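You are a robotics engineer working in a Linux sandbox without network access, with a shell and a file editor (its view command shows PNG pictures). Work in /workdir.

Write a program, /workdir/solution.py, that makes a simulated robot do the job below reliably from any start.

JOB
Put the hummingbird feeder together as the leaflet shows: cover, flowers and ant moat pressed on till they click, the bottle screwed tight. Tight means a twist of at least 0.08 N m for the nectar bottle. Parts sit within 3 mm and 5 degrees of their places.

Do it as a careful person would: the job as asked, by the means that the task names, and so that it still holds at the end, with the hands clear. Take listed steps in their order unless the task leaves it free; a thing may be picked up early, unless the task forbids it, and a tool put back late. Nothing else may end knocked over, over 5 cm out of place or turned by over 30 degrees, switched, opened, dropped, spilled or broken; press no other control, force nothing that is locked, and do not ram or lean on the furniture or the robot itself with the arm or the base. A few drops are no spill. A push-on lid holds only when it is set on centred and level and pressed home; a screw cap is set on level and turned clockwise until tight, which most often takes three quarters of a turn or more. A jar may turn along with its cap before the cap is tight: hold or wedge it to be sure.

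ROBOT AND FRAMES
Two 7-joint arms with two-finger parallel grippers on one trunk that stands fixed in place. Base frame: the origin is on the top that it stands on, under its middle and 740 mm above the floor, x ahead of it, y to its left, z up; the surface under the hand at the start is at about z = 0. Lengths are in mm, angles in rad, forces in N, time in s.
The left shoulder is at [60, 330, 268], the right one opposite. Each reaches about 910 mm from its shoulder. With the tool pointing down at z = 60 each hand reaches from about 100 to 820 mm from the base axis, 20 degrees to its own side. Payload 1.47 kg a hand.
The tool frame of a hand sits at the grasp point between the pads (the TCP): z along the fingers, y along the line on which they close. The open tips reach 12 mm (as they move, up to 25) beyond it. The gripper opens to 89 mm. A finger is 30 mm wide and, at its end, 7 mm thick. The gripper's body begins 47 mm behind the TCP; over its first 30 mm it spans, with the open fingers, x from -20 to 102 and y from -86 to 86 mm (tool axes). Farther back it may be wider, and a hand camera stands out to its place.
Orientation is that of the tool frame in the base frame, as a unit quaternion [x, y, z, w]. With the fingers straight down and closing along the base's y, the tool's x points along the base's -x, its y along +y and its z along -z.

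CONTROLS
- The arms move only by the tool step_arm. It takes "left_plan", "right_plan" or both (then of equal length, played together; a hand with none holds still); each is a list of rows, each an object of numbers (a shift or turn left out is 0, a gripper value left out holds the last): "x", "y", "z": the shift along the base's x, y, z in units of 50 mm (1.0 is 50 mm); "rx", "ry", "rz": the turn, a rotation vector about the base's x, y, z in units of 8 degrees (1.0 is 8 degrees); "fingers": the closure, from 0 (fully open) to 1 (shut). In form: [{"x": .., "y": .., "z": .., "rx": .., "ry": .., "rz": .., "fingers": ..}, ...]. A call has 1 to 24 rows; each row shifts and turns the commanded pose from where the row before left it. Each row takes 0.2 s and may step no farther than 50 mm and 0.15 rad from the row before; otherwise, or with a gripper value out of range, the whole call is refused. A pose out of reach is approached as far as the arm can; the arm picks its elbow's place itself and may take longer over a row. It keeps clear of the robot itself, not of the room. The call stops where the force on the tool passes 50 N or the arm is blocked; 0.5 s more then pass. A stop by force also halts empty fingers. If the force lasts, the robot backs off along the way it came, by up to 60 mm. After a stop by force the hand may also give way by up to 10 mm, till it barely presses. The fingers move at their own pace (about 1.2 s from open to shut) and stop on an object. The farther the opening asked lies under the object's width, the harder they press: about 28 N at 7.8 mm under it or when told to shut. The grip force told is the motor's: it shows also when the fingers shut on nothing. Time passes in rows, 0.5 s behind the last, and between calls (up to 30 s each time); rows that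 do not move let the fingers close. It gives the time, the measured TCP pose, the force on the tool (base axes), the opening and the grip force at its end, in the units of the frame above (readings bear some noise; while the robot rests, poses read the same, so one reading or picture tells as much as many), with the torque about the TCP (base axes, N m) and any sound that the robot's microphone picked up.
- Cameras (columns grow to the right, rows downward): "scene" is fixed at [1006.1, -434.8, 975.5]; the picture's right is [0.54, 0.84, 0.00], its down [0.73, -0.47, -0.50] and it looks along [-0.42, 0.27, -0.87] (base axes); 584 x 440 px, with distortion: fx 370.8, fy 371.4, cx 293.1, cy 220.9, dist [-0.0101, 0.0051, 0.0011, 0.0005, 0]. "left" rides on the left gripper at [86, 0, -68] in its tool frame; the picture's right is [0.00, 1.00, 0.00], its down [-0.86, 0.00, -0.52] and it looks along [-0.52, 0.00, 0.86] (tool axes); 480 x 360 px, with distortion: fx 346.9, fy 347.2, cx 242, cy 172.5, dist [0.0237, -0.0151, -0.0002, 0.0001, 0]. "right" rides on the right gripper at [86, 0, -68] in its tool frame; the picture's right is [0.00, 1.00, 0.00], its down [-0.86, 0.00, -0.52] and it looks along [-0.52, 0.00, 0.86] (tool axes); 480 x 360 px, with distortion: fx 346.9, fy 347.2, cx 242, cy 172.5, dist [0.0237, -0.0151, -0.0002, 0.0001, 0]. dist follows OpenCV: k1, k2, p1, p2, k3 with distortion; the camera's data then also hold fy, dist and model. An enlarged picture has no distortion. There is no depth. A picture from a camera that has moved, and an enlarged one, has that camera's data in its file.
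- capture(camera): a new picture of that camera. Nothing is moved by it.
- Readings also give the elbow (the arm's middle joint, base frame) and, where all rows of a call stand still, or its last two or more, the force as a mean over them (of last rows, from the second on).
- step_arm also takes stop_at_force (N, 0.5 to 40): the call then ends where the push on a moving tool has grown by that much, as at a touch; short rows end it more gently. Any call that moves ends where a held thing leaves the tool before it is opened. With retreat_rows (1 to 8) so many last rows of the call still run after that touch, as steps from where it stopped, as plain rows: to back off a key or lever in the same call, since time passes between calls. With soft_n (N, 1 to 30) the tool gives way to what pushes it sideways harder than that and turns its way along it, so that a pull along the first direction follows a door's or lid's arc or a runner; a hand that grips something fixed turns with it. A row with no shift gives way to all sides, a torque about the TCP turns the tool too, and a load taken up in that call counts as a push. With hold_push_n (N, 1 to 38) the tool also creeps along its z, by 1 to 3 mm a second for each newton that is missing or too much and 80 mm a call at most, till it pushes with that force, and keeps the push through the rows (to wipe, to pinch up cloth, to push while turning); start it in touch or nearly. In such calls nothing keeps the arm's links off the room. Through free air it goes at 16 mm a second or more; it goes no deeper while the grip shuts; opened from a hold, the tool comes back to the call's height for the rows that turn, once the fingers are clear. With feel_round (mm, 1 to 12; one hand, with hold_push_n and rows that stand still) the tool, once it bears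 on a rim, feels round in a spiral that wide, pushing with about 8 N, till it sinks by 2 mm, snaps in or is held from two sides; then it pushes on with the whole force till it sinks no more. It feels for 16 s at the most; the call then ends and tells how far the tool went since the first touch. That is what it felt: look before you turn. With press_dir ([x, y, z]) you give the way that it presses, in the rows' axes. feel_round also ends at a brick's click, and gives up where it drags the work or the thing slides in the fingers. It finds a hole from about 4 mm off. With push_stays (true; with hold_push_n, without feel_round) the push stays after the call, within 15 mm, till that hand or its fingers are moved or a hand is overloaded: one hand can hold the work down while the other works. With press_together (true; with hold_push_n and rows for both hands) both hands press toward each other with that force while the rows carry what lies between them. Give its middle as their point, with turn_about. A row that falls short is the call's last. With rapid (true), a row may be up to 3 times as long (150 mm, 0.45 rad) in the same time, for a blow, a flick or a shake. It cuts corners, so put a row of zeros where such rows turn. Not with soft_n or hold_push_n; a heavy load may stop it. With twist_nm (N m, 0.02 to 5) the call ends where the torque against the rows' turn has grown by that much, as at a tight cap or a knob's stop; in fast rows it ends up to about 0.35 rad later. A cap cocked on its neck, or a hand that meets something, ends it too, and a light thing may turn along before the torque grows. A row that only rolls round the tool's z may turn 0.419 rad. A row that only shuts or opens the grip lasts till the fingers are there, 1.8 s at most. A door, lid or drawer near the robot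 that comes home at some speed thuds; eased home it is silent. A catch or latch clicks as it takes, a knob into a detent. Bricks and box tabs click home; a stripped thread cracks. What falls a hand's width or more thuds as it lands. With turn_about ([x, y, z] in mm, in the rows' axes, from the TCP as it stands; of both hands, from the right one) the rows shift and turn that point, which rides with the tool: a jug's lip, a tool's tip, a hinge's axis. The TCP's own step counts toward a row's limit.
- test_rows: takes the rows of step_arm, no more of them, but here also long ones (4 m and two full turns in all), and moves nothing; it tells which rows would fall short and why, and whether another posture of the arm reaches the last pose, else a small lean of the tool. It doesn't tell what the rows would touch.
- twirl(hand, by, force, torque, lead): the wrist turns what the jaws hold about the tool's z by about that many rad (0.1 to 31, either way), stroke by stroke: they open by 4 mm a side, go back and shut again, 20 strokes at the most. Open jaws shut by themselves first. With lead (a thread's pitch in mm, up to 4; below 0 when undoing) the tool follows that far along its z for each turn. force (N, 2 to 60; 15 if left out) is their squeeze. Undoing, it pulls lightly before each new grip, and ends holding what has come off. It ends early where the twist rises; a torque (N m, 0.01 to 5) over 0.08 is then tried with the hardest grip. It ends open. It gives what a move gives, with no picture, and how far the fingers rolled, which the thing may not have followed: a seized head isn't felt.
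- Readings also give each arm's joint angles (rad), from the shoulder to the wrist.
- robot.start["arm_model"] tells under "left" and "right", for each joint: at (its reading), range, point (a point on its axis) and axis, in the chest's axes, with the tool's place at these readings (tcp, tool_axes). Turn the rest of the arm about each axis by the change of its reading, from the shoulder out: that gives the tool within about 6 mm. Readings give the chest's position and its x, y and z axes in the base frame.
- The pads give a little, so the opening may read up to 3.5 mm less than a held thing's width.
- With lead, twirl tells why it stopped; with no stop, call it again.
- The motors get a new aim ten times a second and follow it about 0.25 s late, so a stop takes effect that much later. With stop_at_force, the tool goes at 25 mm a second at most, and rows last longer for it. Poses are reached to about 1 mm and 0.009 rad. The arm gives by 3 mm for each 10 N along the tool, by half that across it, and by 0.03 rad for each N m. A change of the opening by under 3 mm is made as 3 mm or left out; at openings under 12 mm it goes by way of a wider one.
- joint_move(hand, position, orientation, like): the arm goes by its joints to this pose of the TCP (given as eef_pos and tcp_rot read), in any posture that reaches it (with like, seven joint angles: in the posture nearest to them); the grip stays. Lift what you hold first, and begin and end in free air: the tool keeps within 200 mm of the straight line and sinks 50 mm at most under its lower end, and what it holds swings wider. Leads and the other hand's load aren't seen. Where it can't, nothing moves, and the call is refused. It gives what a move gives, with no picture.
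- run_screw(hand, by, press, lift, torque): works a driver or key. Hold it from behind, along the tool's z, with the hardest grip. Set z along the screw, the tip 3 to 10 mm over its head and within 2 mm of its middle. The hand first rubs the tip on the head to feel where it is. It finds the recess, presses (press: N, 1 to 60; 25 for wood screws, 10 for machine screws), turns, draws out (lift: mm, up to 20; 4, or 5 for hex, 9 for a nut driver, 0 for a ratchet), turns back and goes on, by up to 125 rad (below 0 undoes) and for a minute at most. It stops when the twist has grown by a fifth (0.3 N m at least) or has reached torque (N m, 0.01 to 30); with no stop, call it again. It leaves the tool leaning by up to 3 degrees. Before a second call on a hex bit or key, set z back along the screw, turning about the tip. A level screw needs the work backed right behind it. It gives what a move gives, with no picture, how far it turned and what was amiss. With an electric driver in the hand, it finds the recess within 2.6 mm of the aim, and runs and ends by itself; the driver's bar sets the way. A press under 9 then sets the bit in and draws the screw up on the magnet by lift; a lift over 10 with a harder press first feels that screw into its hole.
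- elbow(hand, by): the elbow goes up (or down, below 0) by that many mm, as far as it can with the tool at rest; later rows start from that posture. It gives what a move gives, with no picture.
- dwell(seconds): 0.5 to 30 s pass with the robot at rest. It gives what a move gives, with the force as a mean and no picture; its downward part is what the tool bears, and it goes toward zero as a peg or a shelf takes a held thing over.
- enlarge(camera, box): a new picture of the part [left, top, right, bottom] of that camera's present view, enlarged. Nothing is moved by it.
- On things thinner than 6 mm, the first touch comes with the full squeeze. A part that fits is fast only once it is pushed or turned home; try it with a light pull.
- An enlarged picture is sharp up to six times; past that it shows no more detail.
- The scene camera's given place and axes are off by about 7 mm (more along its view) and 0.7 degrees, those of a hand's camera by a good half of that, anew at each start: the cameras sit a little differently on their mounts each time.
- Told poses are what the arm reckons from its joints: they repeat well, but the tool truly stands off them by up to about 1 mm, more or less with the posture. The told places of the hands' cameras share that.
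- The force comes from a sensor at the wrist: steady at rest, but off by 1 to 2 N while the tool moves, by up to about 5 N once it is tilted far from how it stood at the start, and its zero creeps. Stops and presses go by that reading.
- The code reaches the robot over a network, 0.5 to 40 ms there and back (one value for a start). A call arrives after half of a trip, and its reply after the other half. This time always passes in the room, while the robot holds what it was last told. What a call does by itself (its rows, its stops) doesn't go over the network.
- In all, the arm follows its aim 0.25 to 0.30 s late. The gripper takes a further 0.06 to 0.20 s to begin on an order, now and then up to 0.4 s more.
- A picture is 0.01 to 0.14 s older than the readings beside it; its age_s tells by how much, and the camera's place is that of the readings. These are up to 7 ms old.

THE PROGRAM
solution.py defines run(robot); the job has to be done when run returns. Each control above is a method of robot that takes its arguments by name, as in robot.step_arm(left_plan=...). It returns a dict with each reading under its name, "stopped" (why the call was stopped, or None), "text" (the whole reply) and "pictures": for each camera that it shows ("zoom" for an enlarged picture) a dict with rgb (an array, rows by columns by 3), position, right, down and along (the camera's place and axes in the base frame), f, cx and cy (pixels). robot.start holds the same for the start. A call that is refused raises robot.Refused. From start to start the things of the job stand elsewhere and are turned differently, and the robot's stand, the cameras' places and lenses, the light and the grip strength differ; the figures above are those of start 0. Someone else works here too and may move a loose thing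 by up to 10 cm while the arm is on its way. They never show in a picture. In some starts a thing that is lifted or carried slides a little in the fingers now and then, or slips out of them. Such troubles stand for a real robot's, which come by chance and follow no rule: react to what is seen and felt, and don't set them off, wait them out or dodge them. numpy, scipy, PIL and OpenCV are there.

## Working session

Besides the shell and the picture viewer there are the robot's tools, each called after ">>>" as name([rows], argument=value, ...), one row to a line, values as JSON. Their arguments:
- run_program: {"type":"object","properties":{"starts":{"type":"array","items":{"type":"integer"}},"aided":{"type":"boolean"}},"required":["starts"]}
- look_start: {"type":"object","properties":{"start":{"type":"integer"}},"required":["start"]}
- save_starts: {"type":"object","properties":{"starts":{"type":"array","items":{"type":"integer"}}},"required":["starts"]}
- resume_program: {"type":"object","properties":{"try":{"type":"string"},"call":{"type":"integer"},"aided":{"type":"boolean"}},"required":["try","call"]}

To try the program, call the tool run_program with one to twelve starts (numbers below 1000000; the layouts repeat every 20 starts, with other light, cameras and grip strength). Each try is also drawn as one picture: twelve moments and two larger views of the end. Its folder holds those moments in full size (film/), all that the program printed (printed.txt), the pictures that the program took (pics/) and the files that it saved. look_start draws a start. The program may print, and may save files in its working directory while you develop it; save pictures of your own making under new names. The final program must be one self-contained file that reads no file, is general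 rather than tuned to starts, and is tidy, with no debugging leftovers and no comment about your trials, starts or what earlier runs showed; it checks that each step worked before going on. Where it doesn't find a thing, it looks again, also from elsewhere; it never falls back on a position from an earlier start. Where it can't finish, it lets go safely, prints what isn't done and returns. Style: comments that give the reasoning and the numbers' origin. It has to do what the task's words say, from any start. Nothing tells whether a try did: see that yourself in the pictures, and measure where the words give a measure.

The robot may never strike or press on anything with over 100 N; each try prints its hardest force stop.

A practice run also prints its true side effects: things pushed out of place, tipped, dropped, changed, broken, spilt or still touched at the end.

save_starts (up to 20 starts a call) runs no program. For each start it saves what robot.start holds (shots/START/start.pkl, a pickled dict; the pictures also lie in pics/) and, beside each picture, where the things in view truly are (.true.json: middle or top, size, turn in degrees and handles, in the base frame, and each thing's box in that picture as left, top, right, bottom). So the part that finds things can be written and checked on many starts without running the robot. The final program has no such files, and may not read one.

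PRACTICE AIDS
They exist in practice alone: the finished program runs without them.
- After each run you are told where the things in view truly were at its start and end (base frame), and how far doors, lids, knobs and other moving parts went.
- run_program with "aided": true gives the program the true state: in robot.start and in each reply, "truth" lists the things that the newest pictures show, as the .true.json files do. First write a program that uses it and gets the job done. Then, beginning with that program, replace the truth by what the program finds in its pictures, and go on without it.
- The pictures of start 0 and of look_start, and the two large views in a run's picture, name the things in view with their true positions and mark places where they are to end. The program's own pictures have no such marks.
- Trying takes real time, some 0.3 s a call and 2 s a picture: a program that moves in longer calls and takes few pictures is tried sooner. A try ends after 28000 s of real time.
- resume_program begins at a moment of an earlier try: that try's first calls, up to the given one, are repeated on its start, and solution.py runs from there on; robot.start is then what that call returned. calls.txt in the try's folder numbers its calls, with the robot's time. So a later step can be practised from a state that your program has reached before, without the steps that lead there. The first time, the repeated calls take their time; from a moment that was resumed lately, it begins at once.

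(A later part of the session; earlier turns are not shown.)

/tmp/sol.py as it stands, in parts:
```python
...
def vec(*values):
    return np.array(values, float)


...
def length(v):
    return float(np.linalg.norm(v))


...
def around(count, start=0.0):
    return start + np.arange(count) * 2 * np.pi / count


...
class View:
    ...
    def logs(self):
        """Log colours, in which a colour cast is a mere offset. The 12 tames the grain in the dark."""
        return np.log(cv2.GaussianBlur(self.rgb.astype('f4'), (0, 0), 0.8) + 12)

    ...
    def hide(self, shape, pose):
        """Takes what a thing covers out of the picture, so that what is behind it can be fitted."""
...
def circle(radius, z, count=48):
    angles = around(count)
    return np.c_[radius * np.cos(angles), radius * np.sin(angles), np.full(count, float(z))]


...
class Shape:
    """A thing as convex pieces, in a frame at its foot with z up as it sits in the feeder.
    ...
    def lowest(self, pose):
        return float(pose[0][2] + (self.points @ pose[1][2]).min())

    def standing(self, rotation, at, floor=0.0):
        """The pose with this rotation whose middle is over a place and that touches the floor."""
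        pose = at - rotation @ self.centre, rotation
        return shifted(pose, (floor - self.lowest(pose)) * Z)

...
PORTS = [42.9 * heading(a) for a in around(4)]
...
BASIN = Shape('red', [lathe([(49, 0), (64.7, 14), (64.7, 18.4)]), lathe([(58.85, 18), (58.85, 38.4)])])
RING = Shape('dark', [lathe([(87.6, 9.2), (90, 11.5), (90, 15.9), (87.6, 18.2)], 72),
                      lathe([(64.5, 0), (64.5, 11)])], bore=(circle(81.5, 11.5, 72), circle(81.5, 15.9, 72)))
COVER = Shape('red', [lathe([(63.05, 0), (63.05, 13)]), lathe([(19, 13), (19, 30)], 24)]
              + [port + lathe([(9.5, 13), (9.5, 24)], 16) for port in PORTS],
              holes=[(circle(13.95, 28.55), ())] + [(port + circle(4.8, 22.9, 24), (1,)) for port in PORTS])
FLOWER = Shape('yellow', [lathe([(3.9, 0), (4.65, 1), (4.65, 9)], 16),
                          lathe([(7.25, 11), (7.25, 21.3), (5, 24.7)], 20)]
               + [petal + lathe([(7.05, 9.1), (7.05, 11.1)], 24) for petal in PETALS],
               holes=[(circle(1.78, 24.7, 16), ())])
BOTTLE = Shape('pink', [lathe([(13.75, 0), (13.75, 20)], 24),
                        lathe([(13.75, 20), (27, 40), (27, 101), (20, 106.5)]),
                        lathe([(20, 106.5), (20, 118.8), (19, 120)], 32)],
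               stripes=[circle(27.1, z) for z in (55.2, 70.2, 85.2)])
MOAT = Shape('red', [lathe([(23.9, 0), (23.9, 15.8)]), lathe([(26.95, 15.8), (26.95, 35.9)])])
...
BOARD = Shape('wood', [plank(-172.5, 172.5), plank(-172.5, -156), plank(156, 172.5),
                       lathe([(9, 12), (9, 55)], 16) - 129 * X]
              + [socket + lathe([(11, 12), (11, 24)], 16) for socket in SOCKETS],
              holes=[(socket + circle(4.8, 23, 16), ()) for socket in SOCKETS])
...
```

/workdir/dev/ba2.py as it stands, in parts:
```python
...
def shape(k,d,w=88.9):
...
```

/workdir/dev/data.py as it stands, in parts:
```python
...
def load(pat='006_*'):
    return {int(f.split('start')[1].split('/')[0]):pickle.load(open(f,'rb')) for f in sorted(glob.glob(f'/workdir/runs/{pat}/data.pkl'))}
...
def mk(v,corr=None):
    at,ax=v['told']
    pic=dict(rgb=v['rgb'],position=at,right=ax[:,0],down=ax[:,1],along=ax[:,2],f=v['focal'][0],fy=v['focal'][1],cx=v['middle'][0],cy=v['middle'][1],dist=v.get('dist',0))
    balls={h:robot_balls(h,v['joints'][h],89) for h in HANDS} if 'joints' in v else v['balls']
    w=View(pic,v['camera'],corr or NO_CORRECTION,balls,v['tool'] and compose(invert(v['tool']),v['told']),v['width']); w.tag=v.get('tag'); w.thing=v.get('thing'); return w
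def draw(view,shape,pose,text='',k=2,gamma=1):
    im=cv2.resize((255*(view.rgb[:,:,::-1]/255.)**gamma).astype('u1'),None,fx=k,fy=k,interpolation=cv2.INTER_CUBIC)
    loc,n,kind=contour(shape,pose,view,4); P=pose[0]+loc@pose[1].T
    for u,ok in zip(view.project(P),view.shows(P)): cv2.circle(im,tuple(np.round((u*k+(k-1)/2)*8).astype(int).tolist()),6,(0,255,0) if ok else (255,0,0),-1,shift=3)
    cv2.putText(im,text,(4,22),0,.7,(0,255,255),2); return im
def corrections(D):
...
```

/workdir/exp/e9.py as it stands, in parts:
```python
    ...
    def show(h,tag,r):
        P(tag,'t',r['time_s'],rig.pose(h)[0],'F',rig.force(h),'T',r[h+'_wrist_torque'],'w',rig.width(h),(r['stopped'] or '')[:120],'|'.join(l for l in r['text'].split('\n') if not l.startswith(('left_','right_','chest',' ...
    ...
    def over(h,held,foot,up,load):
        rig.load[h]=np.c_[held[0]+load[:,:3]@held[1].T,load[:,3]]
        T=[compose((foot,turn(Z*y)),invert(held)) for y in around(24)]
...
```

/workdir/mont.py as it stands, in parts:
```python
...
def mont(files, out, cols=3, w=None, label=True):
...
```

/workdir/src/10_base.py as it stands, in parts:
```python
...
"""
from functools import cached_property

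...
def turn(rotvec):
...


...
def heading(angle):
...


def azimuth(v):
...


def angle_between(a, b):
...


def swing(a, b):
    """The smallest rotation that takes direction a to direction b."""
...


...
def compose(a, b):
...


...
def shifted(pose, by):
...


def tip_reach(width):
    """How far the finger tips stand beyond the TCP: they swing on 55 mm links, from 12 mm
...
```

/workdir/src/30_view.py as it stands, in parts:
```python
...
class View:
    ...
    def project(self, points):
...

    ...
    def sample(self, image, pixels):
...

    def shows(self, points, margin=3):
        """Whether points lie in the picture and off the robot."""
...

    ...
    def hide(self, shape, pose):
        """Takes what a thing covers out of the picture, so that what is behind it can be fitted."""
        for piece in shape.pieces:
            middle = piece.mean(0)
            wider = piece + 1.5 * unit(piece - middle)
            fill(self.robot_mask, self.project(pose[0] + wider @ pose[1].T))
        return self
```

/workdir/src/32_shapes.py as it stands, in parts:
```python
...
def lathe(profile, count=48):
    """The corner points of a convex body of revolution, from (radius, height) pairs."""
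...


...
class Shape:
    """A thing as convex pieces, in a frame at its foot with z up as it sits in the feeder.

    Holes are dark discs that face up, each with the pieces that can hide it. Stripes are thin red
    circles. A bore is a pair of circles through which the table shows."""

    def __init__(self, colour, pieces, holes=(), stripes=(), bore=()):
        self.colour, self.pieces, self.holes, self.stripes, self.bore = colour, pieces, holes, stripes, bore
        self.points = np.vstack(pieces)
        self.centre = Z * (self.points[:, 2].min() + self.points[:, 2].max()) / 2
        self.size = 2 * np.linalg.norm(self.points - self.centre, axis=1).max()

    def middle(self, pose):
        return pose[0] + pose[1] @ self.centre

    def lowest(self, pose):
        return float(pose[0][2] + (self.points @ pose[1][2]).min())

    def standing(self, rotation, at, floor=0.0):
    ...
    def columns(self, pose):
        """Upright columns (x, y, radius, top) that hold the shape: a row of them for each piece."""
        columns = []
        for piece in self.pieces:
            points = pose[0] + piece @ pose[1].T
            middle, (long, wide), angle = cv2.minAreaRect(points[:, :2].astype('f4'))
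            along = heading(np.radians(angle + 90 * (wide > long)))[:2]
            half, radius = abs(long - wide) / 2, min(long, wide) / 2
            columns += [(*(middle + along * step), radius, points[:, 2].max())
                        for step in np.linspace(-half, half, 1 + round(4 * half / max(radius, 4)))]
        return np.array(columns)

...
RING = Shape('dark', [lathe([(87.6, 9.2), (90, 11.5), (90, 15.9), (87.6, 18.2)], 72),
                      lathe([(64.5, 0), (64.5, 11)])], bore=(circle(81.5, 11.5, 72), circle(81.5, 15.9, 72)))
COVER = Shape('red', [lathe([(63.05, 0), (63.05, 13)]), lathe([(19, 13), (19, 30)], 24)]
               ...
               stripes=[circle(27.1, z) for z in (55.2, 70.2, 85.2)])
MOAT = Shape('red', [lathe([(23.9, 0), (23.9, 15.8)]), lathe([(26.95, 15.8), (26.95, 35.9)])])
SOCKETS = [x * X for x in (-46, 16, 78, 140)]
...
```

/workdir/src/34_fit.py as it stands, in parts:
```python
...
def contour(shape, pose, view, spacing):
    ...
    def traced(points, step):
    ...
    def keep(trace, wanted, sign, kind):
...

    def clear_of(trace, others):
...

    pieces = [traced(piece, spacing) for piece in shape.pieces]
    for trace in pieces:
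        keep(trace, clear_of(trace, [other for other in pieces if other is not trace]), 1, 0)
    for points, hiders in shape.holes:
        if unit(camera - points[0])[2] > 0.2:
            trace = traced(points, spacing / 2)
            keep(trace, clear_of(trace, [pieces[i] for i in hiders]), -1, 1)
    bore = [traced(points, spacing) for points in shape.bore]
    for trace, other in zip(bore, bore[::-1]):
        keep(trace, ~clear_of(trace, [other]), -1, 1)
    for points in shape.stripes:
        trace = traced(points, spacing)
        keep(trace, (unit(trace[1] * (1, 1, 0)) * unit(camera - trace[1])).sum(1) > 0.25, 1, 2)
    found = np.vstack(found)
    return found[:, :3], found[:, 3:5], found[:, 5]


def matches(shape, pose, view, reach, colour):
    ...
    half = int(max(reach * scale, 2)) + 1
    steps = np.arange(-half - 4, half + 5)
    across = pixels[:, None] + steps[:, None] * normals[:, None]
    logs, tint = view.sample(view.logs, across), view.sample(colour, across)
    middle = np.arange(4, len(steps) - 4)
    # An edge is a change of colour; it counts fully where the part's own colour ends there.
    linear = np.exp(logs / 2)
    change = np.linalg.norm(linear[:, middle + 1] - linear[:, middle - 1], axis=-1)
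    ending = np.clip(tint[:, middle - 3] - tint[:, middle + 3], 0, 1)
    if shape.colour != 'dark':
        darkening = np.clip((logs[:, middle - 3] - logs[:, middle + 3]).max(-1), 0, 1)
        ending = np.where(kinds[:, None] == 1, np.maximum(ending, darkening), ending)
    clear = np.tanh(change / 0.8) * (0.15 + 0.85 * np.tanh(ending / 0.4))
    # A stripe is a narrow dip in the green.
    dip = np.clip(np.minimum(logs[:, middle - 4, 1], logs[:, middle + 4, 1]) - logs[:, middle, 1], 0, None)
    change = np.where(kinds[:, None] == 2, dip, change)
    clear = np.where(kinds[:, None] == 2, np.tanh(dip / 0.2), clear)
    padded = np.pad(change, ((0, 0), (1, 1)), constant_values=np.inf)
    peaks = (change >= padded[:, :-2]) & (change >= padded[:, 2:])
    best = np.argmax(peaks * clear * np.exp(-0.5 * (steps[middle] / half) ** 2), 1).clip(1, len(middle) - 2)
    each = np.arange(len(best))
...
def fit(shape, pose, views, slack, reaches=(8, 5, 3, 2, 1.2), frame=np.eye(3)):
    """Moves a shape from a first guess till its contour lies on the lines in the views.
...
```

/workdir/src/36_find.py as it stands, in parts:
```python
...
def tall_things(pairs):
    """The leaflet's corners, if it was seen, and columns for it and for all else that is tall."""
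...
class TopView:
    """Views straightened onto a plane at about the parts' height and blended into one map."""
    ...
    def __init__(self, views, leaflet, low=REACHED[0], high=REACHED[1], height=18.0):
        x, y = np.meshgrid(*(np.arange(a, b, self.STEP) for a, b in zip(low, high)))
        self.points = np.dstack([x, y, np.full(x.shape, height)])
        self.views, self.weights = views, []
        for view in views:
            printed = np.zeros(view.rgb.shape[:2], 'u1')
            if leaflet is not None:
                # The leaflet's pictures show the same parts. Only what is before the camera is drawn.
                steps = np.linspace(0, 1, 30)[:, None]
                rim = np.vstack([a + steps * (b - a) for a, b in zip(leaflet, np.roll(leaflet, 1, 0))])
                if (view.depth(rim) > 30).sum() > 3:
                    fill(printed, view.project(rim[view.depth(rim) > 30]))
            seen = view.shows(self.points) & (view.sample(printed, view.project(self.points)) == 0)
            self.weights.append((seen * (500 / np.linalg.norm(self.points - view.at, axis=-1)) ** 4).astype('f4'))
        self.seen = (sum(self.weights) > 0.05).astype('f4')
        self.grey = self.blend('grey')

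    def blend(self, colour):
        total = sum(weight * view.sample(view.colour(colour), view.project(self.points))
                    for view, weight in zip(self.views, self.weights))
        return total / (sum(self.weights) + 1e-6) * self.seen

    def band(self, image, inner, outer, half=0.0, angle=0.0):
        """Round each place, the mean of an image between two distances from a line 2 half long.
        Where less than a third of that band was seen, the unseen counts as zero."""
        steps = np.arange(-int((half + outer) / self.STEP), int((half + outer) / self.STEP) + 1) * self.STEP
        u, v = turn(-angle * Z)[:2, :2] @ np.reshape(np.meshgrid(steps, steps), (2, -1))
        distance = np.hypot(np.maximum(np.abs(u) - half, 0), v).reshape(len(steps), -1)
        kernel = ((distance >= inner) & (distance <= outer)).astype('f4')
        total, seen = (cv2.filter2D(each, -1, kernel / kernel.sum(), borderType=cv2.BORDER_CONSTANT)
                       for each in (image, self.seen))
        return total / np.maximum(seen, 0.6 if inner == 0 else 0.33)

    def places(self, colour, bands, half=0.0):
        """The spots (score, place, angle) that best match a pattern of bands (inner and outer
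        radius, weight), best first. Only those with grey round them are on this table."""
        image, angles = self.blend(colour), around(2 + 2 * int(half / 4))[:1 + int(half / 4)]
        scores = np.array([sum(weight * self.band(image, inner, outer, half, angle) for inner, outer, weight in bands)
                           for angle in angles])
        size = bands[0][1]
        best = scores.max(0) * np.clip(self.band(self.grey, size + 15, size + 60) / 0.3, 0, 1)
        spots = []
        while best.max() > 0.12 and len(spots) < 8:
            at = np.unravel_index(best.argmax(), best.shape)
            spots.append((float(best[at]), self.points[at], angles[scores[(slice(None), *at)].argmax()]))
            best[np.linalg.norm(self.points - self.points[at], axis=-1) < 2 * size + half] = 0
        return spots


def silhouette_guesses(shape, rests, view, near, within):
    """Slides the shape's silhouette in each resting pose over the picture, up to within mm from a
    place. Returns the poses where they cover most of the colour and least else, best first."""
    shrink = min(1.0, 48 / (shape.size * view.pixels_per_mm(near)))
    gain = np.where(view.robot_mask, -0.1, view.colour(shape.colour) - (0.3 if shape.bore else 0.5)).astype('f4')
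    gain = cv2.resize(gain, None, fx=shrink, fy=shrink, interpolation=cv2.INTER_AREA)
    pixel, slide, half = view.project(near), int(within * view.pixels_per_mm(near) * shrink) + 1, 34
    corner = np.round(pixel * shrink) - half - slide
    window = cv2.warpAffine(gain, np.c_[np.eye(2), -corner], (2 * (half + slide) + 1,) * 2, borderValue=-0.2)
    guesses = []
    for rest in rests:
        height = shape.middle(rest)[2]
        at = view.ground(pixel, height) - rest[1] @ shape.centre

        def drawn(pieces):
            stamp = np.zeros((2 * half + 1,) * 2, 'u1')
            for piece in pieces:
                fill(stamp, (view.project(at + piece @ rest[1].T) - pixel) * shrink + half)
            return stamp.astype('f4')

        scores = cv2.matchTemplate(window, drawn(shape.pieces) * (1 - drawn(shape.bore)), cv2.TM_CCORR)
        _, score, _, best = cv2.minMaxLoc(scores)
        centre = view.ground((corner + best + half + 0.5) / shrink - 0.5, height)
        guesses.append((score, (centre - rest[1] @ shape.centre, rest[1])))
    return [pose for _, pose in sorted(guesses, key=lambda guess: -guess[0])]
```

View /workdir/v/a.png

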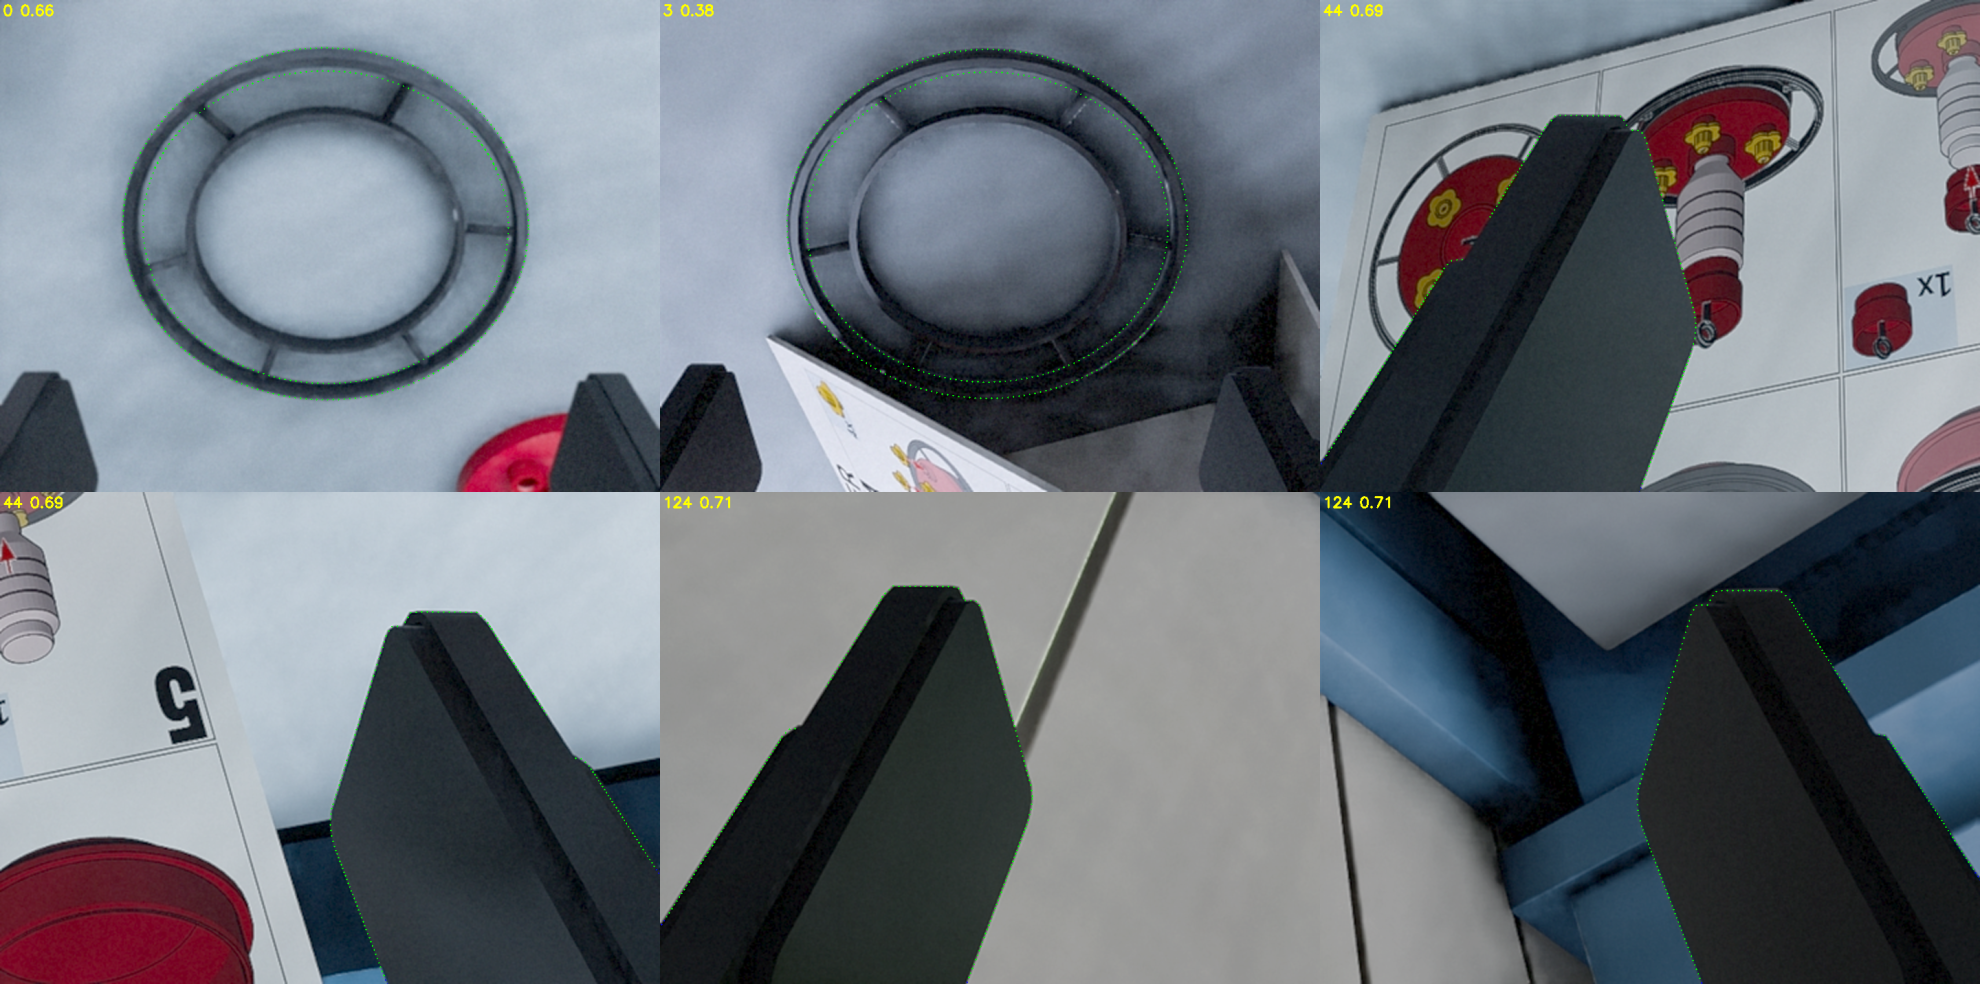

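```bash
cd /workdir; python3 - <<'E'
p='src/34_fit.py'; s=open(p).read()
s=s.replace("""    ending = np.clip(tint[:, middle - 3] - tint[:, middle + 3], 0, 1)
    if shape.colour != 'dark':
        darkening = np.clip((logs[:, middle - 3] - logs[:, middle + 3]).max(-1), 0, 1)
        ending = np.where(kinds[:, None] == 1, np.maximum(ending, darkening), ending)
""","""    fall = logs[:, middle - 3] - logs[:, middle + 3]
    if shape.colour == 'dark':
        ending = np.clip(-2 * fall.min(-1), 0, 1)  # a ratio, which also holds in deep shade
    else:
        ending = np.maximum(tint[:, middle - 3] - tint[:, middle + 3], (kinds[:, None] == 1) * fall.max(-1)).clip(0, 1)
""")
open(p,'w').write(s)
E
cd dev; cat > t_r.py <<'E'
from data import *
A=load('006_*')
V=[]
for s,D in A.items():
    C=corrections(D)
    for v in D['views']:
        if v['tag']=='close' and 'ring' in v['thing']['name']: V.append((s,mk(v,C[v['camera']]),v['thing']))
B=load('009_*')
for r,lo,hi in((61.1,0,11),(82.25,11.5,15.9),(82.5,11.5,15.9),(83,11.5,15.9),(None,0,0)):
    sh=Shape('dark',RING.pieces,bore=(circle(r,lo,72),circle(r,hi,72)) if r else ())
    print(r,lo,hi,[round(fit(sh,(np.array(t['centre'])*(1,1,0),np.eye(3)),[v],(10,10,.7,.01,.01,.01))[1],2) for s,v,t in V])
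    print('  false',[round(fit(sh,(np.array(t['centre'])*(1,1,0)+25*X,np.eye(3)),[v],(10,10,.7,.01,.01,.01))[1],2) for s,v,t in V])
    for k in (9,12):
      out=[]
      for s in (4,44,64,84,144):
        v=mk(B[s][k],B[s][k]['corr'])
        if k==12: v.hide(COVER,(v.tool[0]-38.8*Z,np.eye(3)))
        p,sc=fit(sh,(vec(350,170,18.4),np.eye(3)),[v],(10,10,.7,.01,.01,.01)); out+=[p[0].round(1),round(sc,2)]
      print('  mounted',*out)
E
python3 t_r.py; grep -h -m1 "truth" ../runs/009_start{4,44,64,84,144}/log.txt
```

```text
61.1 0 11 [0.93, 0.95, 0.91, 0.95, 0.96, 0.96, 0.96, 0.94, 0.73, 0.96, 0.93]
  false [0.2, 0.25, 0.26, 0.26, 0.26, 0.24, 0.24, 0.22, 0.27, 0.25, 0.26]
  mounted [349.2 170.1  17.9] 0.82 [349.2 171.2  17.6] 0.81 [352.1 170.3  18.4] 0.19 [351.5 169.3  17.6] 0.83 [353.  169.7  18.4] 0.35
  mounted [350.4 169.6  18.2] 0.98 [349.6 170.   18.7] 0.91 [349.7 170.8  18.4] 0.33 [352.  169.5  17.6] 1.0 [354.1 169.6  18.5] 0.62
82.25 11.5 15.9 [0.68, 0.7, 0.73, 0.77, 0.71, 0.72, 0.72, 0.7, 0.55, 0.72, 0.76]
  false [0.25, 0.16, 0.26, 0.18, 0.2, 0.18, 0.29, 0.21, 0.21, 0.23, 0.28]
  mounted [349.3 170.2  17.9] 0.66 [349.2 171.3  17.7] 0.69 [350.6 169.5  18.4] 0.03 [351.5 169.3  17.7] 0.69 [351.5 167.7  18.4] 0.31
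  mounted [349.8 172.5  18.1] 0.67 [348.8 172.2  18.4] 0.72 [350.7 170.3  18.4] 0.05 [351.4 172.1  18.7] 0.55 [349.2 177.   18.7] 0.37
82.5 11.5 15.9 [0.67, 0.67, 0.72, 0.8, 0.74, 0.73, 0.71, 0.72, 0.56, 0.73, 0.77]
  false [0.24, 0.18, 0.3, 0.16, 0.14, 0.18, 0.28, 0.21, 0.23, 0.23, 0.28]
  mounted [349.8 171.6  18.5] 0.68 [349.2 171.3  17.7] 0.71 [350.5 169.4  18.4] 0.03 [352.4 170.6  18.4] 0.7 [351.2 167.8  18.4] 0.3
  mounted [349.8 172.2  18.1] 0.72 [348.9 171.9  18.4] 0.74 [351.2 170.3  18.4] 0.06 [351.5 171.8  18.9] 0.52 [349.1 179.5  18.8] 0.48
83 11.5 15.9 [0.83, 0.79, 0.85, 0.85, 0.81, 0.9, 0.93, 0.86, 0.7, 0.93, 0.95]
  false [0.25, 0.19, 0.28, 0.18, 0.13, 0.16, 0.21, 0.22, 0.21, 0.23, 0.26]
  mounted [349.7 171.1  18.3] 0.86 [350.3 172.   18.5] 0.79 [350.  168.9  18.4] 0.03 [352.  170.5  18.3] 0.79 [351.  167.8  18.4] 0.27
  mounted [350.  171.4  17.9] 0.87 [349.1 171.4  18.5] 0.84 [350.8 170.3  18.4] 0.06 [351.7 171.2  18.3] 0.65 [349.1 179.3  18.8] 0.53
None 0 0 [1.0, 1.0, 0.96, 1.0, 1.0, 1.0, 0.99, 0.99, 0.74, 1.0, 1.0]
  false [0.28, 0.26, 0.32, 0.23, 0.22, 0.22, 0.27, 0.24, 0.24, 0.25, 0.34]
  mounted [349.3 170.2  17.8] 1.0 [349.2 171.2  17.5] 1.0 [351.3 169.9  18.4] 0.03 [351.5 169.3  17.6] 1.0 [351.2 168.6  18.5] 0.34
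  mounted [350.4 169.9  18.1] 0.98 [349.6 170.1  18.7] 1.0 [351.  169.3  18.4] 0.07 [352.1 169.6  17.5] 1.0 [350.  178.9  18.5] 0.57
  truth [(' basin', [350.0, 170.0, 20.0], -82.0, 0), ('h ring', [350.0, 170.0, 28.0], -178.0, 0)]
  truth [(' basin', [350.0, 170.0, 20.0], -97.0, 0), ('h ring', [350.0, 171.0, 28.0], -150.0, 0)]
  truth [(' basin', [351.0, 170.0, 20.0], -99.0, 0)]
  truth [(' basin', [351.0, 170.0, 20.0], -99.0, 0), ('h ring', [352.0, 170.0, 28.0], -179.0, 0)]
  truth [('h ring', [353.0, 173.0, 30.0], -150.0, 19)]
```

```bash
cd /workdir; python3 - <<'E'
p='src/32_shapes.py'; s=open(p).read()
s=s.replace("""    Holes are dark discs that face up, each with the pieces that can hide it. Stripes are thin red
    circles. A bore is a pair of circles through which the table shows.\"\"\"

    def __init__(self, colour, pieces, holes=(), stripes=(), bore=()):
        self.colour, self.pieces, self.holes, self.stripes, self.bore = colour, pieces, holes, stripes, bore
        self.points = np.vstack(pieces)
""","""    Holes are dark discs that face up, each with the pieces that can hide it. Stripes are thin red
    circles. Through the window one sees what is behind. Wires take room, but hardly show.\"\"\"

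    def __init__(self, colour, pieces, holes=(), stripes=(), window=(), wires=()):
        self.colour, self.pieces, self.holes, self.stripes = colour, pieces, holes, stripes
        self.window, self.solids = window, pieces + list(wires)
        self.points = np.vstack(self.solids)
""")
s=s.replace("""        columns = []
        for piece in self.pieces:""","""        columns = []
        for piece in self.solids:""")
s=s.replace("bore=(circle(81.5, 11.5, 72), circle(81.5, 15.9, 72)))","window=[circle(83.2, 13.7)])")
s=s.replace("""lathe([(26.95, 15.8), (26.95, 35.9)])])""","""lathe([(26.95, 15.8), (26.95, 35.9)])],
             wires=[lathe([(10, 36), (10, 50), (4, 56)], 12)])""")
open(p,'w').write(s)
p='src/34_fit.py'; s=open(p).read()
s=s.replace("""    bore = [traced(points, spacing) for points in shape.bore]
    for trace, other in zip(bore, bore[::-1]):
        keep(trace, ~clear_of(trace, [other]), -1, 1)
""","")
open(p,'w').write(s)
p='src/30_view.py'; s=open(p).read()
s=s.replace("""        for piece in shape.pieces:
            middle = piece.mean(0)""","""        for piece in () if shape.window else shape.solids:
            middle = piece.mean(0)""")
open(p,'w').write(s)
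p='src/36_find.py'; s=open(p).read()
s=s.replace("shape.bore","shape.window")
a=s.index("    def blend(self, colour):"); b=s.index("    def band(self")
s=s[:a]+'''    def blend(self, colour):
        if colour not in self.maps:
            total = sum(weight * view.sample(view.colour(colour), view.project(self.points))
                        for view, weight in zip(self.views, self.weights))
            image = total / (sum(self.weights) + 1e-6) * self.seen
            if colour == 'dark':  # only what is narrower than 44 mm: not the floor or a shadow
                image = cv2.morphologyEx(image, cv2.MORPH_TOPHAT, np.ones((11, 11), 'u1'))
            self.maps[colour] = image
        return self.maps[colour]

'''+s[b:]
s=s.replace("self.views, self.weights = views, []","self.views, self.weights, self.maps = views, [], {}")
s=s.replace("        self.grey = self.blend('grey')\n","")
a=s.index("    def places(self"); b=s.index("        spots = []")
s=s[:a]+'''    def places(self, bands, half=0.0):
        """The spots (score, place, angle) that best match a pattern of bands (colour, inner and
        outer radius, weight), best first. Only those with grey round them are on this table."""
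        angles = around(2 + 2 * int(half / 4))[:1 + int(half / 4)]
        scores = np.array([sum(weight * self.band(self.blend(colour), inner, outer, half, angle)
                               for colour, inner, outer, weight in bands) for angle in angles])
        size = bands[0][2]
        best = scores.max(0) * np.clip(self.band(self.blend('grey'), size + 15, size + 60) / 0.3, 0, 1)
'''+s[b:]
open(p,'w').write(s)
E
cd dev; cat > t_st.py <<'E'
from data import *
import time
A=load(sys.argv[1] if len(sys.argv)>1 else '006_*'); L=pickle.load(open('layouts.pkl','rb')); ims=[]
DISC=[('red',0,55,1),('red',70,82,-1)]
PAT=dict(basin=(DISC+[('dark',0,11,-1)],0),cover=(DISC+[('dark',0,11,1)],0),ring=([('dark',80,91,2),('dark',98,110,-2),('dark',20,50,-2)],0),ring2=([('dark',59,91,2.5),('dark',98,110,-2),('dark',20,50,-2)],0),bottle=([('pink',0,22,1),('pink',36,46,-1)],25))
for s,D in A.items():
    C=corrections(D); V=[mk(v,C[v['camera']]) for v in D['views'] if v['tag'] in('pairA','pairB')]; t=time.time()
    cor,Cs=tall_things(list(zip(V[::2],V[1::2]))); t1=time.time()-t
    T=TopView(V,cor); t2=time.time()-t; F={k:T.places(*p) for k,p in PAT.items()}; print(s,len(Cs),'%.1f %.1f %.1f'%(t1,t2,time.time()-t))
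    for k,f in F.items():
        tr=[np.array(c[:2]) for n,c,*_ in L[s%20] if k[:4] in n]
        print('   ',k,[(round(sc,2),int(min([length(p[:2]-c) for c in tr]+[999]))) for sc,p,a in f][:4])
E
python3 t_st.py
```

```text
0 420 1.0 1.3 3.0
    basin [(0.92, 2), (0.71, 443), (0.34, 206), (0.18, 402)]
    cover [(1.34, 5), (0.98, 704), (0.98, 986), (0.98, 812)]
    ring [(0.88, 8), (0.72, 694), (0.58, 606), (0.29, 999)]
    ring2 [(1.2, 698), (1.02, 610), (0.99, 8), (0.36, 971)]
    bottle [(0.74, 2), (0.34, 967), (0.33, 888), (0.32, 734)]
12 477 0.9 1.2 2.9
    basin [(0.89, 3), (0.59, 450), (0.23, 171)]
    cover [(1.68, 3), (1.02, 435), (1.0, 827), (1.0, 868)]
    ring [(1.17, 3), (0.7, 689), (0.39, 769), (0.35, 905)]
    ring2 [(1.26, 3), (0.75, 669), (0.49, 999), (0.4, 894)]
    bottle [(0.71, 9), (0.42, 752), (0.39, 594), (0.37, 795)]
16 450 0.9 1.2 2.9
    basin [(0.89, 1), (0.63, 527), (0.37, 189), (0.19, 435)]
    cover [(1.27, 5), (0.99, 776), (0.96, 593), (0.89, 748)]
    ring [(0.88, 3), (0.77, 597), (0.53, 645), (0.39, 969)]
    ring2 [(1.04, 605), (0.98, 8), (0.93, 651), (0.51, 610)]
    bottle [(0.69, 7), (0.48, 999), (0.46, 965), (0.44, 738)]
19 303 0.9 1.2 2.8
    basin [(0.88, 4), (0.54, 476), (0.24, 282), (0.14, 414)]
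    cover [(1.6, 2), (1.12, 708), (0.93, 869), (0.88, 478)]
    ring [(0.91, 2), (0.78, 657), (0.77, 753), (0.54, 997)]
    ring2 [(0.98, 2), (0.91, 746), (0.79, 677), (0.52, 993)]
    bottle [(0.8, 2), (0.38, 68), (0.16, 892), (0.15, 404)]
3 608 0.9 1.2 2.8
    basin [(0.87, 3), (0.54, 449), (0.31, 193), (0.15, 236)]
    cover [(1.55, 1), (1.02, 656), (0.98, 999), (0.98, 999)]
    ring [(0.92, 974), (0.37, 8), (0.35, 947), (0.33, 999)]
    ring2 [(1.19, 971), (0.49, 999), (0.45, 8), (0.4, 616)]
    bottle [(0.67, 16), (0.37, 381), (0.37, 336), (0.32, 516)]
8 494 0.8 1.1 2.6
    basin [(0.87, 5), (0.63, 270), (0.26, 267), (0.17, 545)]
    cover [(1.35, 5), (1.03, 809), (1.01, 569), (1.01, 693)]
    ring [(1.0, 6), (0.81, 780), (0.44, 999), (0.28, 666)]
    ring2 [(1.32, 788), (1.14, 6), (0.64, 999), (0.5, 651)]
    bottle [(0.8, 23), (0.32, 46), (0.29, 999), (0.29, 999)]
```

```bash
cd /workdir; python3 - <<'E'
p='src/36_find.py'; s=open(p).read()
s=s.replace("image = cv2.morphologyEx(image, cv2.MORPH_TOPHAT, np.ones((11, 11), 'u1'))","image = np.minimum(cv2.morphologyEx(image, cv2.MORPH_TOPHAT, np.ones((11, 11), 'u1')) / 0.3, 1)")
s=s.replace("def band(self, image, inner, outer, half=0.0, angle=0.0):","def band(self, image, inner, outer, least_seen, half=0.0, angle=0.0):")
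s=s.replace("        Where less than a third of that band was seen, the unseen counts as zero.","        Where less than the least share of that band was seen, the unseen counts as zero.")
s=s.replace("np.maximum(seen, 0.6 if inner == 0 else 0.33)","np.maximum(seen, least_seen)")
s=s.replace("weight * self.band(self.blend(colour), inner, outer, half, angle)\n","weight * self.band(self.blend(colour), inner, outer, 0.6 if weight > 0 else 0.2, half, angle)\n")
s=s.replace("np.clip(self.band(self.blend('grey'), size + 15, size + 60) / 0.3, 0, 1)","np.clip(self.band(self.blend('grey'), size + 15, size + 60, 0.33) / 0.45, 0, 1)")
open(p,'w').write(s)
E
cd dev; sed -i "s/^PAT=.*/PAT=dict(basin=(DISC+[('dark',0,11,-.3)],0),cover=(DISC+[('dark',0,11,.2)],0),ring=([('dark',80,91,1),('dark',100,112,-1),('dark',20,50,-1)],0),moat=([('red',0,24,1),('red',36,48,-1)],0),flower=([('yellow',0,11,1),('yellow',20,30,-.7)],0),bottle=([('pink',0,22,1),('pink',36,46,-1)],25),board=([('wood',0,32,1),('wood',42,56,-1)],137))/; s/\[:4\])/[:5 if k=='flower' else 3])/" t_st.py; python3 t_st.py
```

```text
0 420 1.0 1.3 4.5
    basin [(0.92, 2), (0.72, 443), (0.34, 206)]
    cover [(1.05, 14), (0.93, 456), (0.59, 675)]
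    ring [(0.9, 8), (0.37, 709), (0.25, 582)]
    moat [(0.84, 1), (0.42, 267), (0.41, 232)]
    flower [(0.67, 7), (0.63, 9), (0.61, 121), (0.53, 8), (0.23, 673)]
    bottle [(0.74, 2), (0.34, 967), (0.33, 888)]
    board [(0.69, 9), (0.43, 792), (0.32, 999)]
12 477 0.9 1.3 4.4
    basin [(0.89, 3), (0.71, 456), (0.23, 171)]
    cover [(1.13, 4), (0.89, 461), (0.59, 446)]
    ring [(0.94, 3), (0.29, 815), (0.24, 923)]
    moat [(0.85, 999), (0.46, 999), (0.45, 999)]
    flower [(0.94, 9), (0.86, 2), (0.85, 7), (0.85, 8), (0.25, 293)]
    bottle [(0.71, 9), (0.42, 752), (0.39, 594)]
    board [(0.84, 999), (0.49, 999), (0.4, 999)]
16 450 0.9 1.2 4.4
    basin [(0.89, 1), (0.65, 528), (0.37, 189)]
    cover [(1.08, 8), (0.89, 539), (0.62, 744)]
    ring [(0.85, 7), (0.35, 654), (0.24, 821)]
    moat [(0.79, 2), (0.42, 771), (0.41, 247)]
    flower [(0.69, 1), (0.69, 8), (0.69, 5), (0.56, 2), (0.28, 711)]
    bottle [(0.69, 7), (0.48, 999), (0.46, 965)]
    board [(0.74, 999), (0.41, 999), (0.36, 999)]
19 303 0.9 1.2 4.2
    basin [(0.88, 4), (0.63, 471), (0.24, 282)]
    cover [(1.13, 6), (0.88, 478), (0.56, 695)]
    ring [(0.92, 2), (0.34, 992), (0.29, 948)]
    moat [(0.92, 2), (0.49, 708), (0.48, 726)]
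    flower [(0.94, 7), (0.92, 4), (0.88, 4), (0.69, 3), (0.26, 491)]
    bottle [(0.8, 2), (0.38, 68), (0.16, 892)]
    board [(0.86, 10), (0.3, 462), (0.3, 212)]
3 608 0.9 1.2 4.5
    basin [(0.87, 3), (0.63, 458), (0.31, 193)]
    cover [(1.09, 9), (0.87, 471), (0.6, 651)]
    ring [(0.42, 8), (0.24, 934), (0.21, 999)]
    moat [(0.8, 4), (0.42, 613), (0.42, 686)]
    flower [(0.74, 6), (0.73, 10), (0.71, 5), (0.68, 8), (0.27, 55)]
    bottle [(0.67, 16), (0.37, 381), (0.37, 336)]
    board [(0.79, 999), (0.61, 999), (0.24, 999)]
8 494 1.0 1.3 4.7
    basin [(0.87, 5), (0.65, 274), (0.26, 267)]
    cover [(1.07, 8), (0.87, 287), (0.6, 564)]
    ring [(0.91, 6), (0.35, 661), (0.33, 878)]
    moat [(0.81, 1), (0.43, 595), (0.41, 289)]
    flower [(0.96, 2), (0.92, 1), (0.86, 3), (0.72, 4), (0.3, 281)]
    bottle [(0.8, 23), (0.29, 999), (0.29, 46)]
    board [(0.84, 999), (0.36, 999), (0.29, 999)]
```

```bash
cd /workdir; cat > src/33_kinds.py <<'E'


# ---------------------------------------------------------------- what is known of each kind of part

@dataclass
class Grip:
    """A way to hold a part: tool poses in the part's frame that differ by a turn about its axis."""
    poses: list
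    width: float  # what the jaws read on the part
    opening: float  # to come and go with
    cost: float
    seats: bool = True  # whether the part can be put into the feeder so


def side_grips(width, opening, low, tilts, radius=0.0, deeper=0.0, cost=0.0, seats=True):
    """Jaws that close square to the part's axis, at a radius from it, with the fingers' lowest
    corner at height low. A tilt above zero leans the fingers so that the camera is underneath."""
    grips = []
    for tilt in tilts:
        along = np.sin(tilt) * X - np.cos(tilt) * Z
        # The more the fingers lean, the nearer to the axis their lowest corner has to come.
        short = max(15 * (1 - abs(tilt) / 0.7), -4)
        tips = vec(np.sign(tilt) * (15 * np.cos(tilt) - short), radius, low + 15 * abs(np.sin(tilt)))
        pose = tips + (deeper - tip_reach(width)) * along, np.c_[np.cross(Y, along), Y, along]
        poses = [compose((np.zeros(3), turn(yaw * Z)), pose) for yaw in around(24)]
        grips.append(Grip(poses, width, opening, cost + 1.5 * abs(tilt), seats))
    return grips


def petal_grips():
    """Jaws across a flower's two side petals. They pass outside all of it, so the fingers may come
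    from any side of that line: straight down on it as it lies, or aslant to turn it over."""
    grips = []
    for angle, cost in ((1.53, 0.0), (0.72, 1.0), (2.16, 1.0)):
        along = vec(-np.sin(angle), 0, -np.cos(angle))
        at = vec(2.6, 0, 10.1) + (5 - tip_reach(29.3)) * along
        grips += [Grip([(at, np.c_[np.cross(side, along), side, along])], 29.3, 41, cost, False) for side in (Y, -Y)]
    return grips


def leaning(tilt, yaws):
    """Rotations that tip a part over by tilt, its x axis upward, toward each of the yaws."""
    return [turn(yaw * Z) @ turn(-tilt * Y) for yaw in yaws]


def both_ways(*tilts):
    return [side * tilt for tilt in tilts for side in (1, -1)]


@dataclass(eq=False)
class Kind:
    name: str
    shape: Shape
    pattern: list  # how it looks from above, as bands for TopView.places
    rests: list  # the rotations in which it can lie
    grips: list = ()
    lay: tuple = (0.0,)  # the tilts at which it can be set down, the handiest first
    seat: float = 0.0  # the height of its foot in the finished feeder
    entry: float = 0.0  # how far above its seat it first meets the feeder
    loose: float = 0.0  # how far above its seat it stops till it is pressed or screwed
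    tamp: tuple = ()  # the opening and the height at which the finger tips can bear on its top
    snags: list = ()  # columns on it that the fingers must miss
    half: float = 0.0  # half the length of its pattern's middle line
    enough: float = 0.62  # the share of its contour that shows that it is there


UPRIGHT = [np.eye(3)]
DISC = [('red', 0, 55, 1), ('red', 70, 82, -1)]
KINDS = {kind.name: kind for kind in (
    # Seen from above, only the dark hole in its middle tells the cover from the basin.
    Kind('basin', BASIN, DISC + [('dark', 0, 11, -0.3)], UPRIGHT,
         side_grips(5.5, 22, 23, [0] + both_ways(0.35, 0.6), radius=57.5)),
    Kind('ring', RING, [('dark', 80, 91, 1), ('dark', 100, 112, -1), ('dark', 20, 50, -1)], UPRIGHT,
         side_grips(8, 19, 7, [0] + both_ways(0.35, 0.6), radius=86.5), seat=18.4, entry=20,
         snags=[(*r * heading(a)[:2], 3, 16) for a in around(6) for r in (68, 74, 80)], enough=0.55),
    Kind('cover', COVER, DISC, leaning(0, around(24)[:6]),
         side_grips(38.8, 50, 15, [0] + both_ways(0.4, 0.7, 1.0)), seat=30, entry=8.5, loose=2.3,
         tamp=(26, 30), snags=[(*port[:2], 9.5, 24) for port in PORTS]),
    # A flower stands on its stem, or lies on two petals and its stem (41 degrees) or bud (124).
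    Kind('flower', FLOWER, [('yellow', 0, 11, 1), ('yellow', 20, 30, -0.7)],
         leaning(0, around(15)[:3]) + leaning(0.72, around(16)) + leaning(2.16, around(16)),
         side_grips(13.8, 25, 13.2, [0] + both_ways(0.25, 0.5, 0.75))
         + side_grips(13.8, 21, 16, [0] + both_ways(0.5), cost=1) + petal_grips(),
         lay=(0, 0.9, 2.16), seat=45, entry=9, loose=1.5, tamp=(0, 24.7)),
    # The bottle goes in only with the camera on the neck's side, where it sees neck and boss.
    Kind('bottle', BOTTLE, [('pink', 0, 22, 1), ('pink', 36, 46, -1)], leaning(np.pi / 2, around(20)),
         side_grips(53.6, 72, 52, (0.8, 1.05), deeper=10)
         + side_grips(53.6, 72, 52, both_ways(np.pi / 2, 1.2, 1.95, 2.3), deeper=10, seats=False),
         lay=(np.pi / 2,), seat=44.5, entry=15.5, loose=8.5, half=25, enough=0.5),
    Kind('moat', MOAT, [('red', 0, 24, 1), ('red', 36, 48, -1)], UPRIGHT + leaning(np.pi / 2, around(12)),
         side_grips(54.5, 70, 17, [0] + both_ways(0.4, 0.8)), seat=152, entry=12.5, loose=3, tamp=(44, 35.9)),
    Kind('board', BOARD, [('wood', 0, 32, 1), ('wood', 42, 56, -1)], UPRIGHT, half=137, enough=0.4),
)}
E
sed -i 's/^from functools import cached_property/from dataclasses import dataclass\nfrom functools import cached_property/' src/10_base.py
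cat >> src/36_find.py <<'E'


def tilt_of(pose):
    return angle_between(pose[1][:, 2], Z)


def measure(shape, guess, views, floors):
    """Fits a thing that lies about. If it then nearly touches one of the floors (heights that it
    can lie on) or is nearly upright, it is so exactly, which the pictures tell less well."""
    leeway = min(0.12, 6 / shape.size)
    pose, share = fit(shape, guess, views, (8, 8, 3, leeway, leeway, 0.3))
    if tilt_of(pose) < leeway:
        pose, leeway = (pose[0], swing(pose[1][:, 2], Z) @ pose[1]), 0.005
    floor = min(floors, key=lambda height: abs(shape.lowest(pose) - height))
    if abs(shape.lowest(pose) - floor) < 4:
        settled = shifted(pose, (floor - shape.lowest(pose)) * Z)
        settled, borne = fit(shape, settled, views, (4, 4, 0.25, leeway / 2, leeway / 2, 0.2), (4, 2, 1.2))
        if borne > share - 0.12:
            return settled, borne
    return pose, share


def recognise(kind, view, near, floors, within=35):
    """The pose and share of the best fit to a part that lies within some mm of a place."""
    rests = [kind.shape.standing(rest, near, floor) for floor in floors for rest in kind.rests]
    guesses = silhouette_guesses(kind.shape, rests, view, near, within)[:7]
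    return max((measure(kind.shape, guess, [view], floors) for guess in guesses), key=lambda found: found[1])


def spokes_turned(pose, view):
    """The ring's pose with its x axis along one of its six spokes, which the outline doesn't show."""
    points = pose[0] + circle(74, 11, 180) @ pose[1].T
    light = view.sample(view.logs.max(-1), view.project(points)[None])[0]
    thin = np.clip(np.minimum(np.roll(light, 3), np.roll(light, -3)) - light, 0, 0.3) * view.shows(points)
    return pose[0], pose[1] @ turn(np.angle(thin @ np.exp(6j * around(180))) / 6 * Z)
E
cd dev; cat > t_rec.py <<'E'
from data import *
import time
A=load('006_*'); ims=[]; want=sys.argv[1].split(','); rng=np.random.default_rng(0)
for s,D in A.items():
    C=corrections(D)
    for v in D['views']:
        if v['tag'] not in sys.argv[2].split(','): continue
        t=v['thing']; k=[k for k in KINDS if k in t['name']][0]
        if k not in want: continue
        w=mk(v,C[v['camera']]); c=np.array(t['centre']); K=KINDS[k]; t0=time.time()
        near=c+np.r_[rng.normal(0,8,2),0]
        p,sc=recognise(K,w,near,[0,12] if k in('flower','bottle') else [0])
        ex=''
        if k=='ring': ex=round((np.degrees(azimuth(spokes_turned(p,w)[1][:,0]))-t['yaw']+30)%60-30)
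        e=K.shape.middle(p)-c
        print(s,k,v['tag'],'err',e.round(1),'tilt',round(np.degrees(tilt_of(p))),t['tilt'],'low',round(K.shape.lowest(p),1),'share %.2f'%sc,ex,'%.1fs'%(time.time()-t0), '<<<' if length(e)>3.5 or sc<.75 else '')
        if length(e)>3.5 or sc<.75: ims.append(draw(w,K.shape,p,f'{s} {sc:.2f}'))
if ims: mont(ims[:12],'/workdir/v/a.png',4,480)
E
python3 t_rec.py flower wide; python3 t_rec.py bottle wide,close
```

```text
0 flower wide err [-0.5 -0.2 -0.7] tilt 0 0 low -0.1 share 0.99  0.4s 
0 flower wide err [0.1 0.  0.5] tilt 126 124 low 0.2 share 0.98  0.4s 
0 flower wide err [-0.1  0.2 -0.7] tilt 0 0 low -0.0 share 0.93  0.4s 
12 flower wide err [-0.3  0.7 -0.6] tilt 0 0 low 12.0 share 1.00  0.4s 
12 flower wide err [-0.5 -0.6 -0.7] tilt 0 0 low -0.0 share 1.00  0.4s 
12 flower wide err [ 1.3 -0.9 -1.5] tilt 128 0 low -0.1 share 0.67  0.4s <<<
12 flower wide err [ 0.6  0.1 -0.7] tilt 0 0 low -0.1 share 1.00  0.4s 
16 flower wide err [-0.2 -1.  -0.7] tilt 0 0 low 12.0 share 1.00  0.4s 
16 flower wide err [ 0.7 -0.7 -0.7] tilt 0 0 low -0.0 share 1.00  0.4s 
16 flower wide err [-0.1  1.5 -4.3] tilt 0 0 low -3.7 share 1.00  0.4s <<<
16 flower wide err [-0.4  0.7 -1.2] tilt 42 0 low 0.0 share 0.54  0.4s <<<
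19 flower wide err [ 0.1 -0.4 -0.7] tilt 0 0 low -0.0 share 1.00  0.4s 
19 flower wide err [ 0.1 -0.  -0.7] tilt 0 0 low -0.1 share 1.00  0.4s 
19 flower wide err [ 0.5 -0.3  0.2] tilt 42 41 low 11.8 share 0.95  0.4s 
19 flower wide err [ 0.1 -0.7 -0.7] tilt 0 0 low -0.0 share 0.93  0.4s 
3 flower wide err [-0.3 -0.8  0.3] tilt 42 41 low 11.8 share 0.95  0.4s 
3 flower wide err [-0.7 -0.1 -0.7] tilt 0 0 low -0.1 share 0.97  0.4s 
3 flower wide err [-0.5  0.2 -0.7] tilt 0 0 low -0.0 share 0.95  0.4s 
8 flower wide err [-0.3  1.4  0.2] tilt 125 126 low 0.1 share 1.00  0.4s 
8 flower wide err [ 0.4  2.  -0.7] tilt 0 0 low -0.0 share 1.00  0.4s 
8 flower wide err [-0.9  1.2 -0.7] tilt 0 0 low -0.0 share 0.95  0.4s 
8 flower wide err [0.  1.3 0.2] tilt 41 41 low -0.1 share 0.97  0.4s 
12 bottle wide err [ 0.2 -0.1  0.4] tilt 91 90 low -0.1 share 0.96  0.3s 
12 bottle close err [ 0.1 -0.4  0.3] tilt 91 90 low -0.1 share 0.96  0.3s 
12 bottle close err [-0.3 -0.6 -0.1] tilt 90 90 low -0.2 share 0.86  0.3s 
19 bottle wide err [ 0.6 -0.6 -0. ] tilt 90 90 low 11.9 share 0.94  0.3s 
19 bottle close err [ 0.4 -0.2  0.3] tilt 91 90 low 11.8 share 0.87  0.4s 
19 bottle close err [ 0.9 -0.2  0.4] tilt 91 90 low 11.9 share 0.88  0.3s 
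3 bottle wide err [-1.8 -0.6  0.8] tilt 91 90 low -0.1 share 0.88  0.3s 
3 bottle close err [-1.4 -0.3  0.4] tilt 91 90 low -0.3 share 0.89  0.3s 
3 bottle close err [-0.8  0.6  0.5] tilt 91 90 low -0.2 share 0.89  0.3s 
8 bottle wide err [0.9 1.2 0.2] tilt 90 90 low -0.1 share 0.92  0.3s 
8 bottle close err [0.7 1.3 0.2] tilt 90 90 low -0.0 share 0.96  0.3s 
8 bottle close err [-0.7  1.1  0.2] tilt 90 90 low -0.1 share 0.90  0.3s 
```

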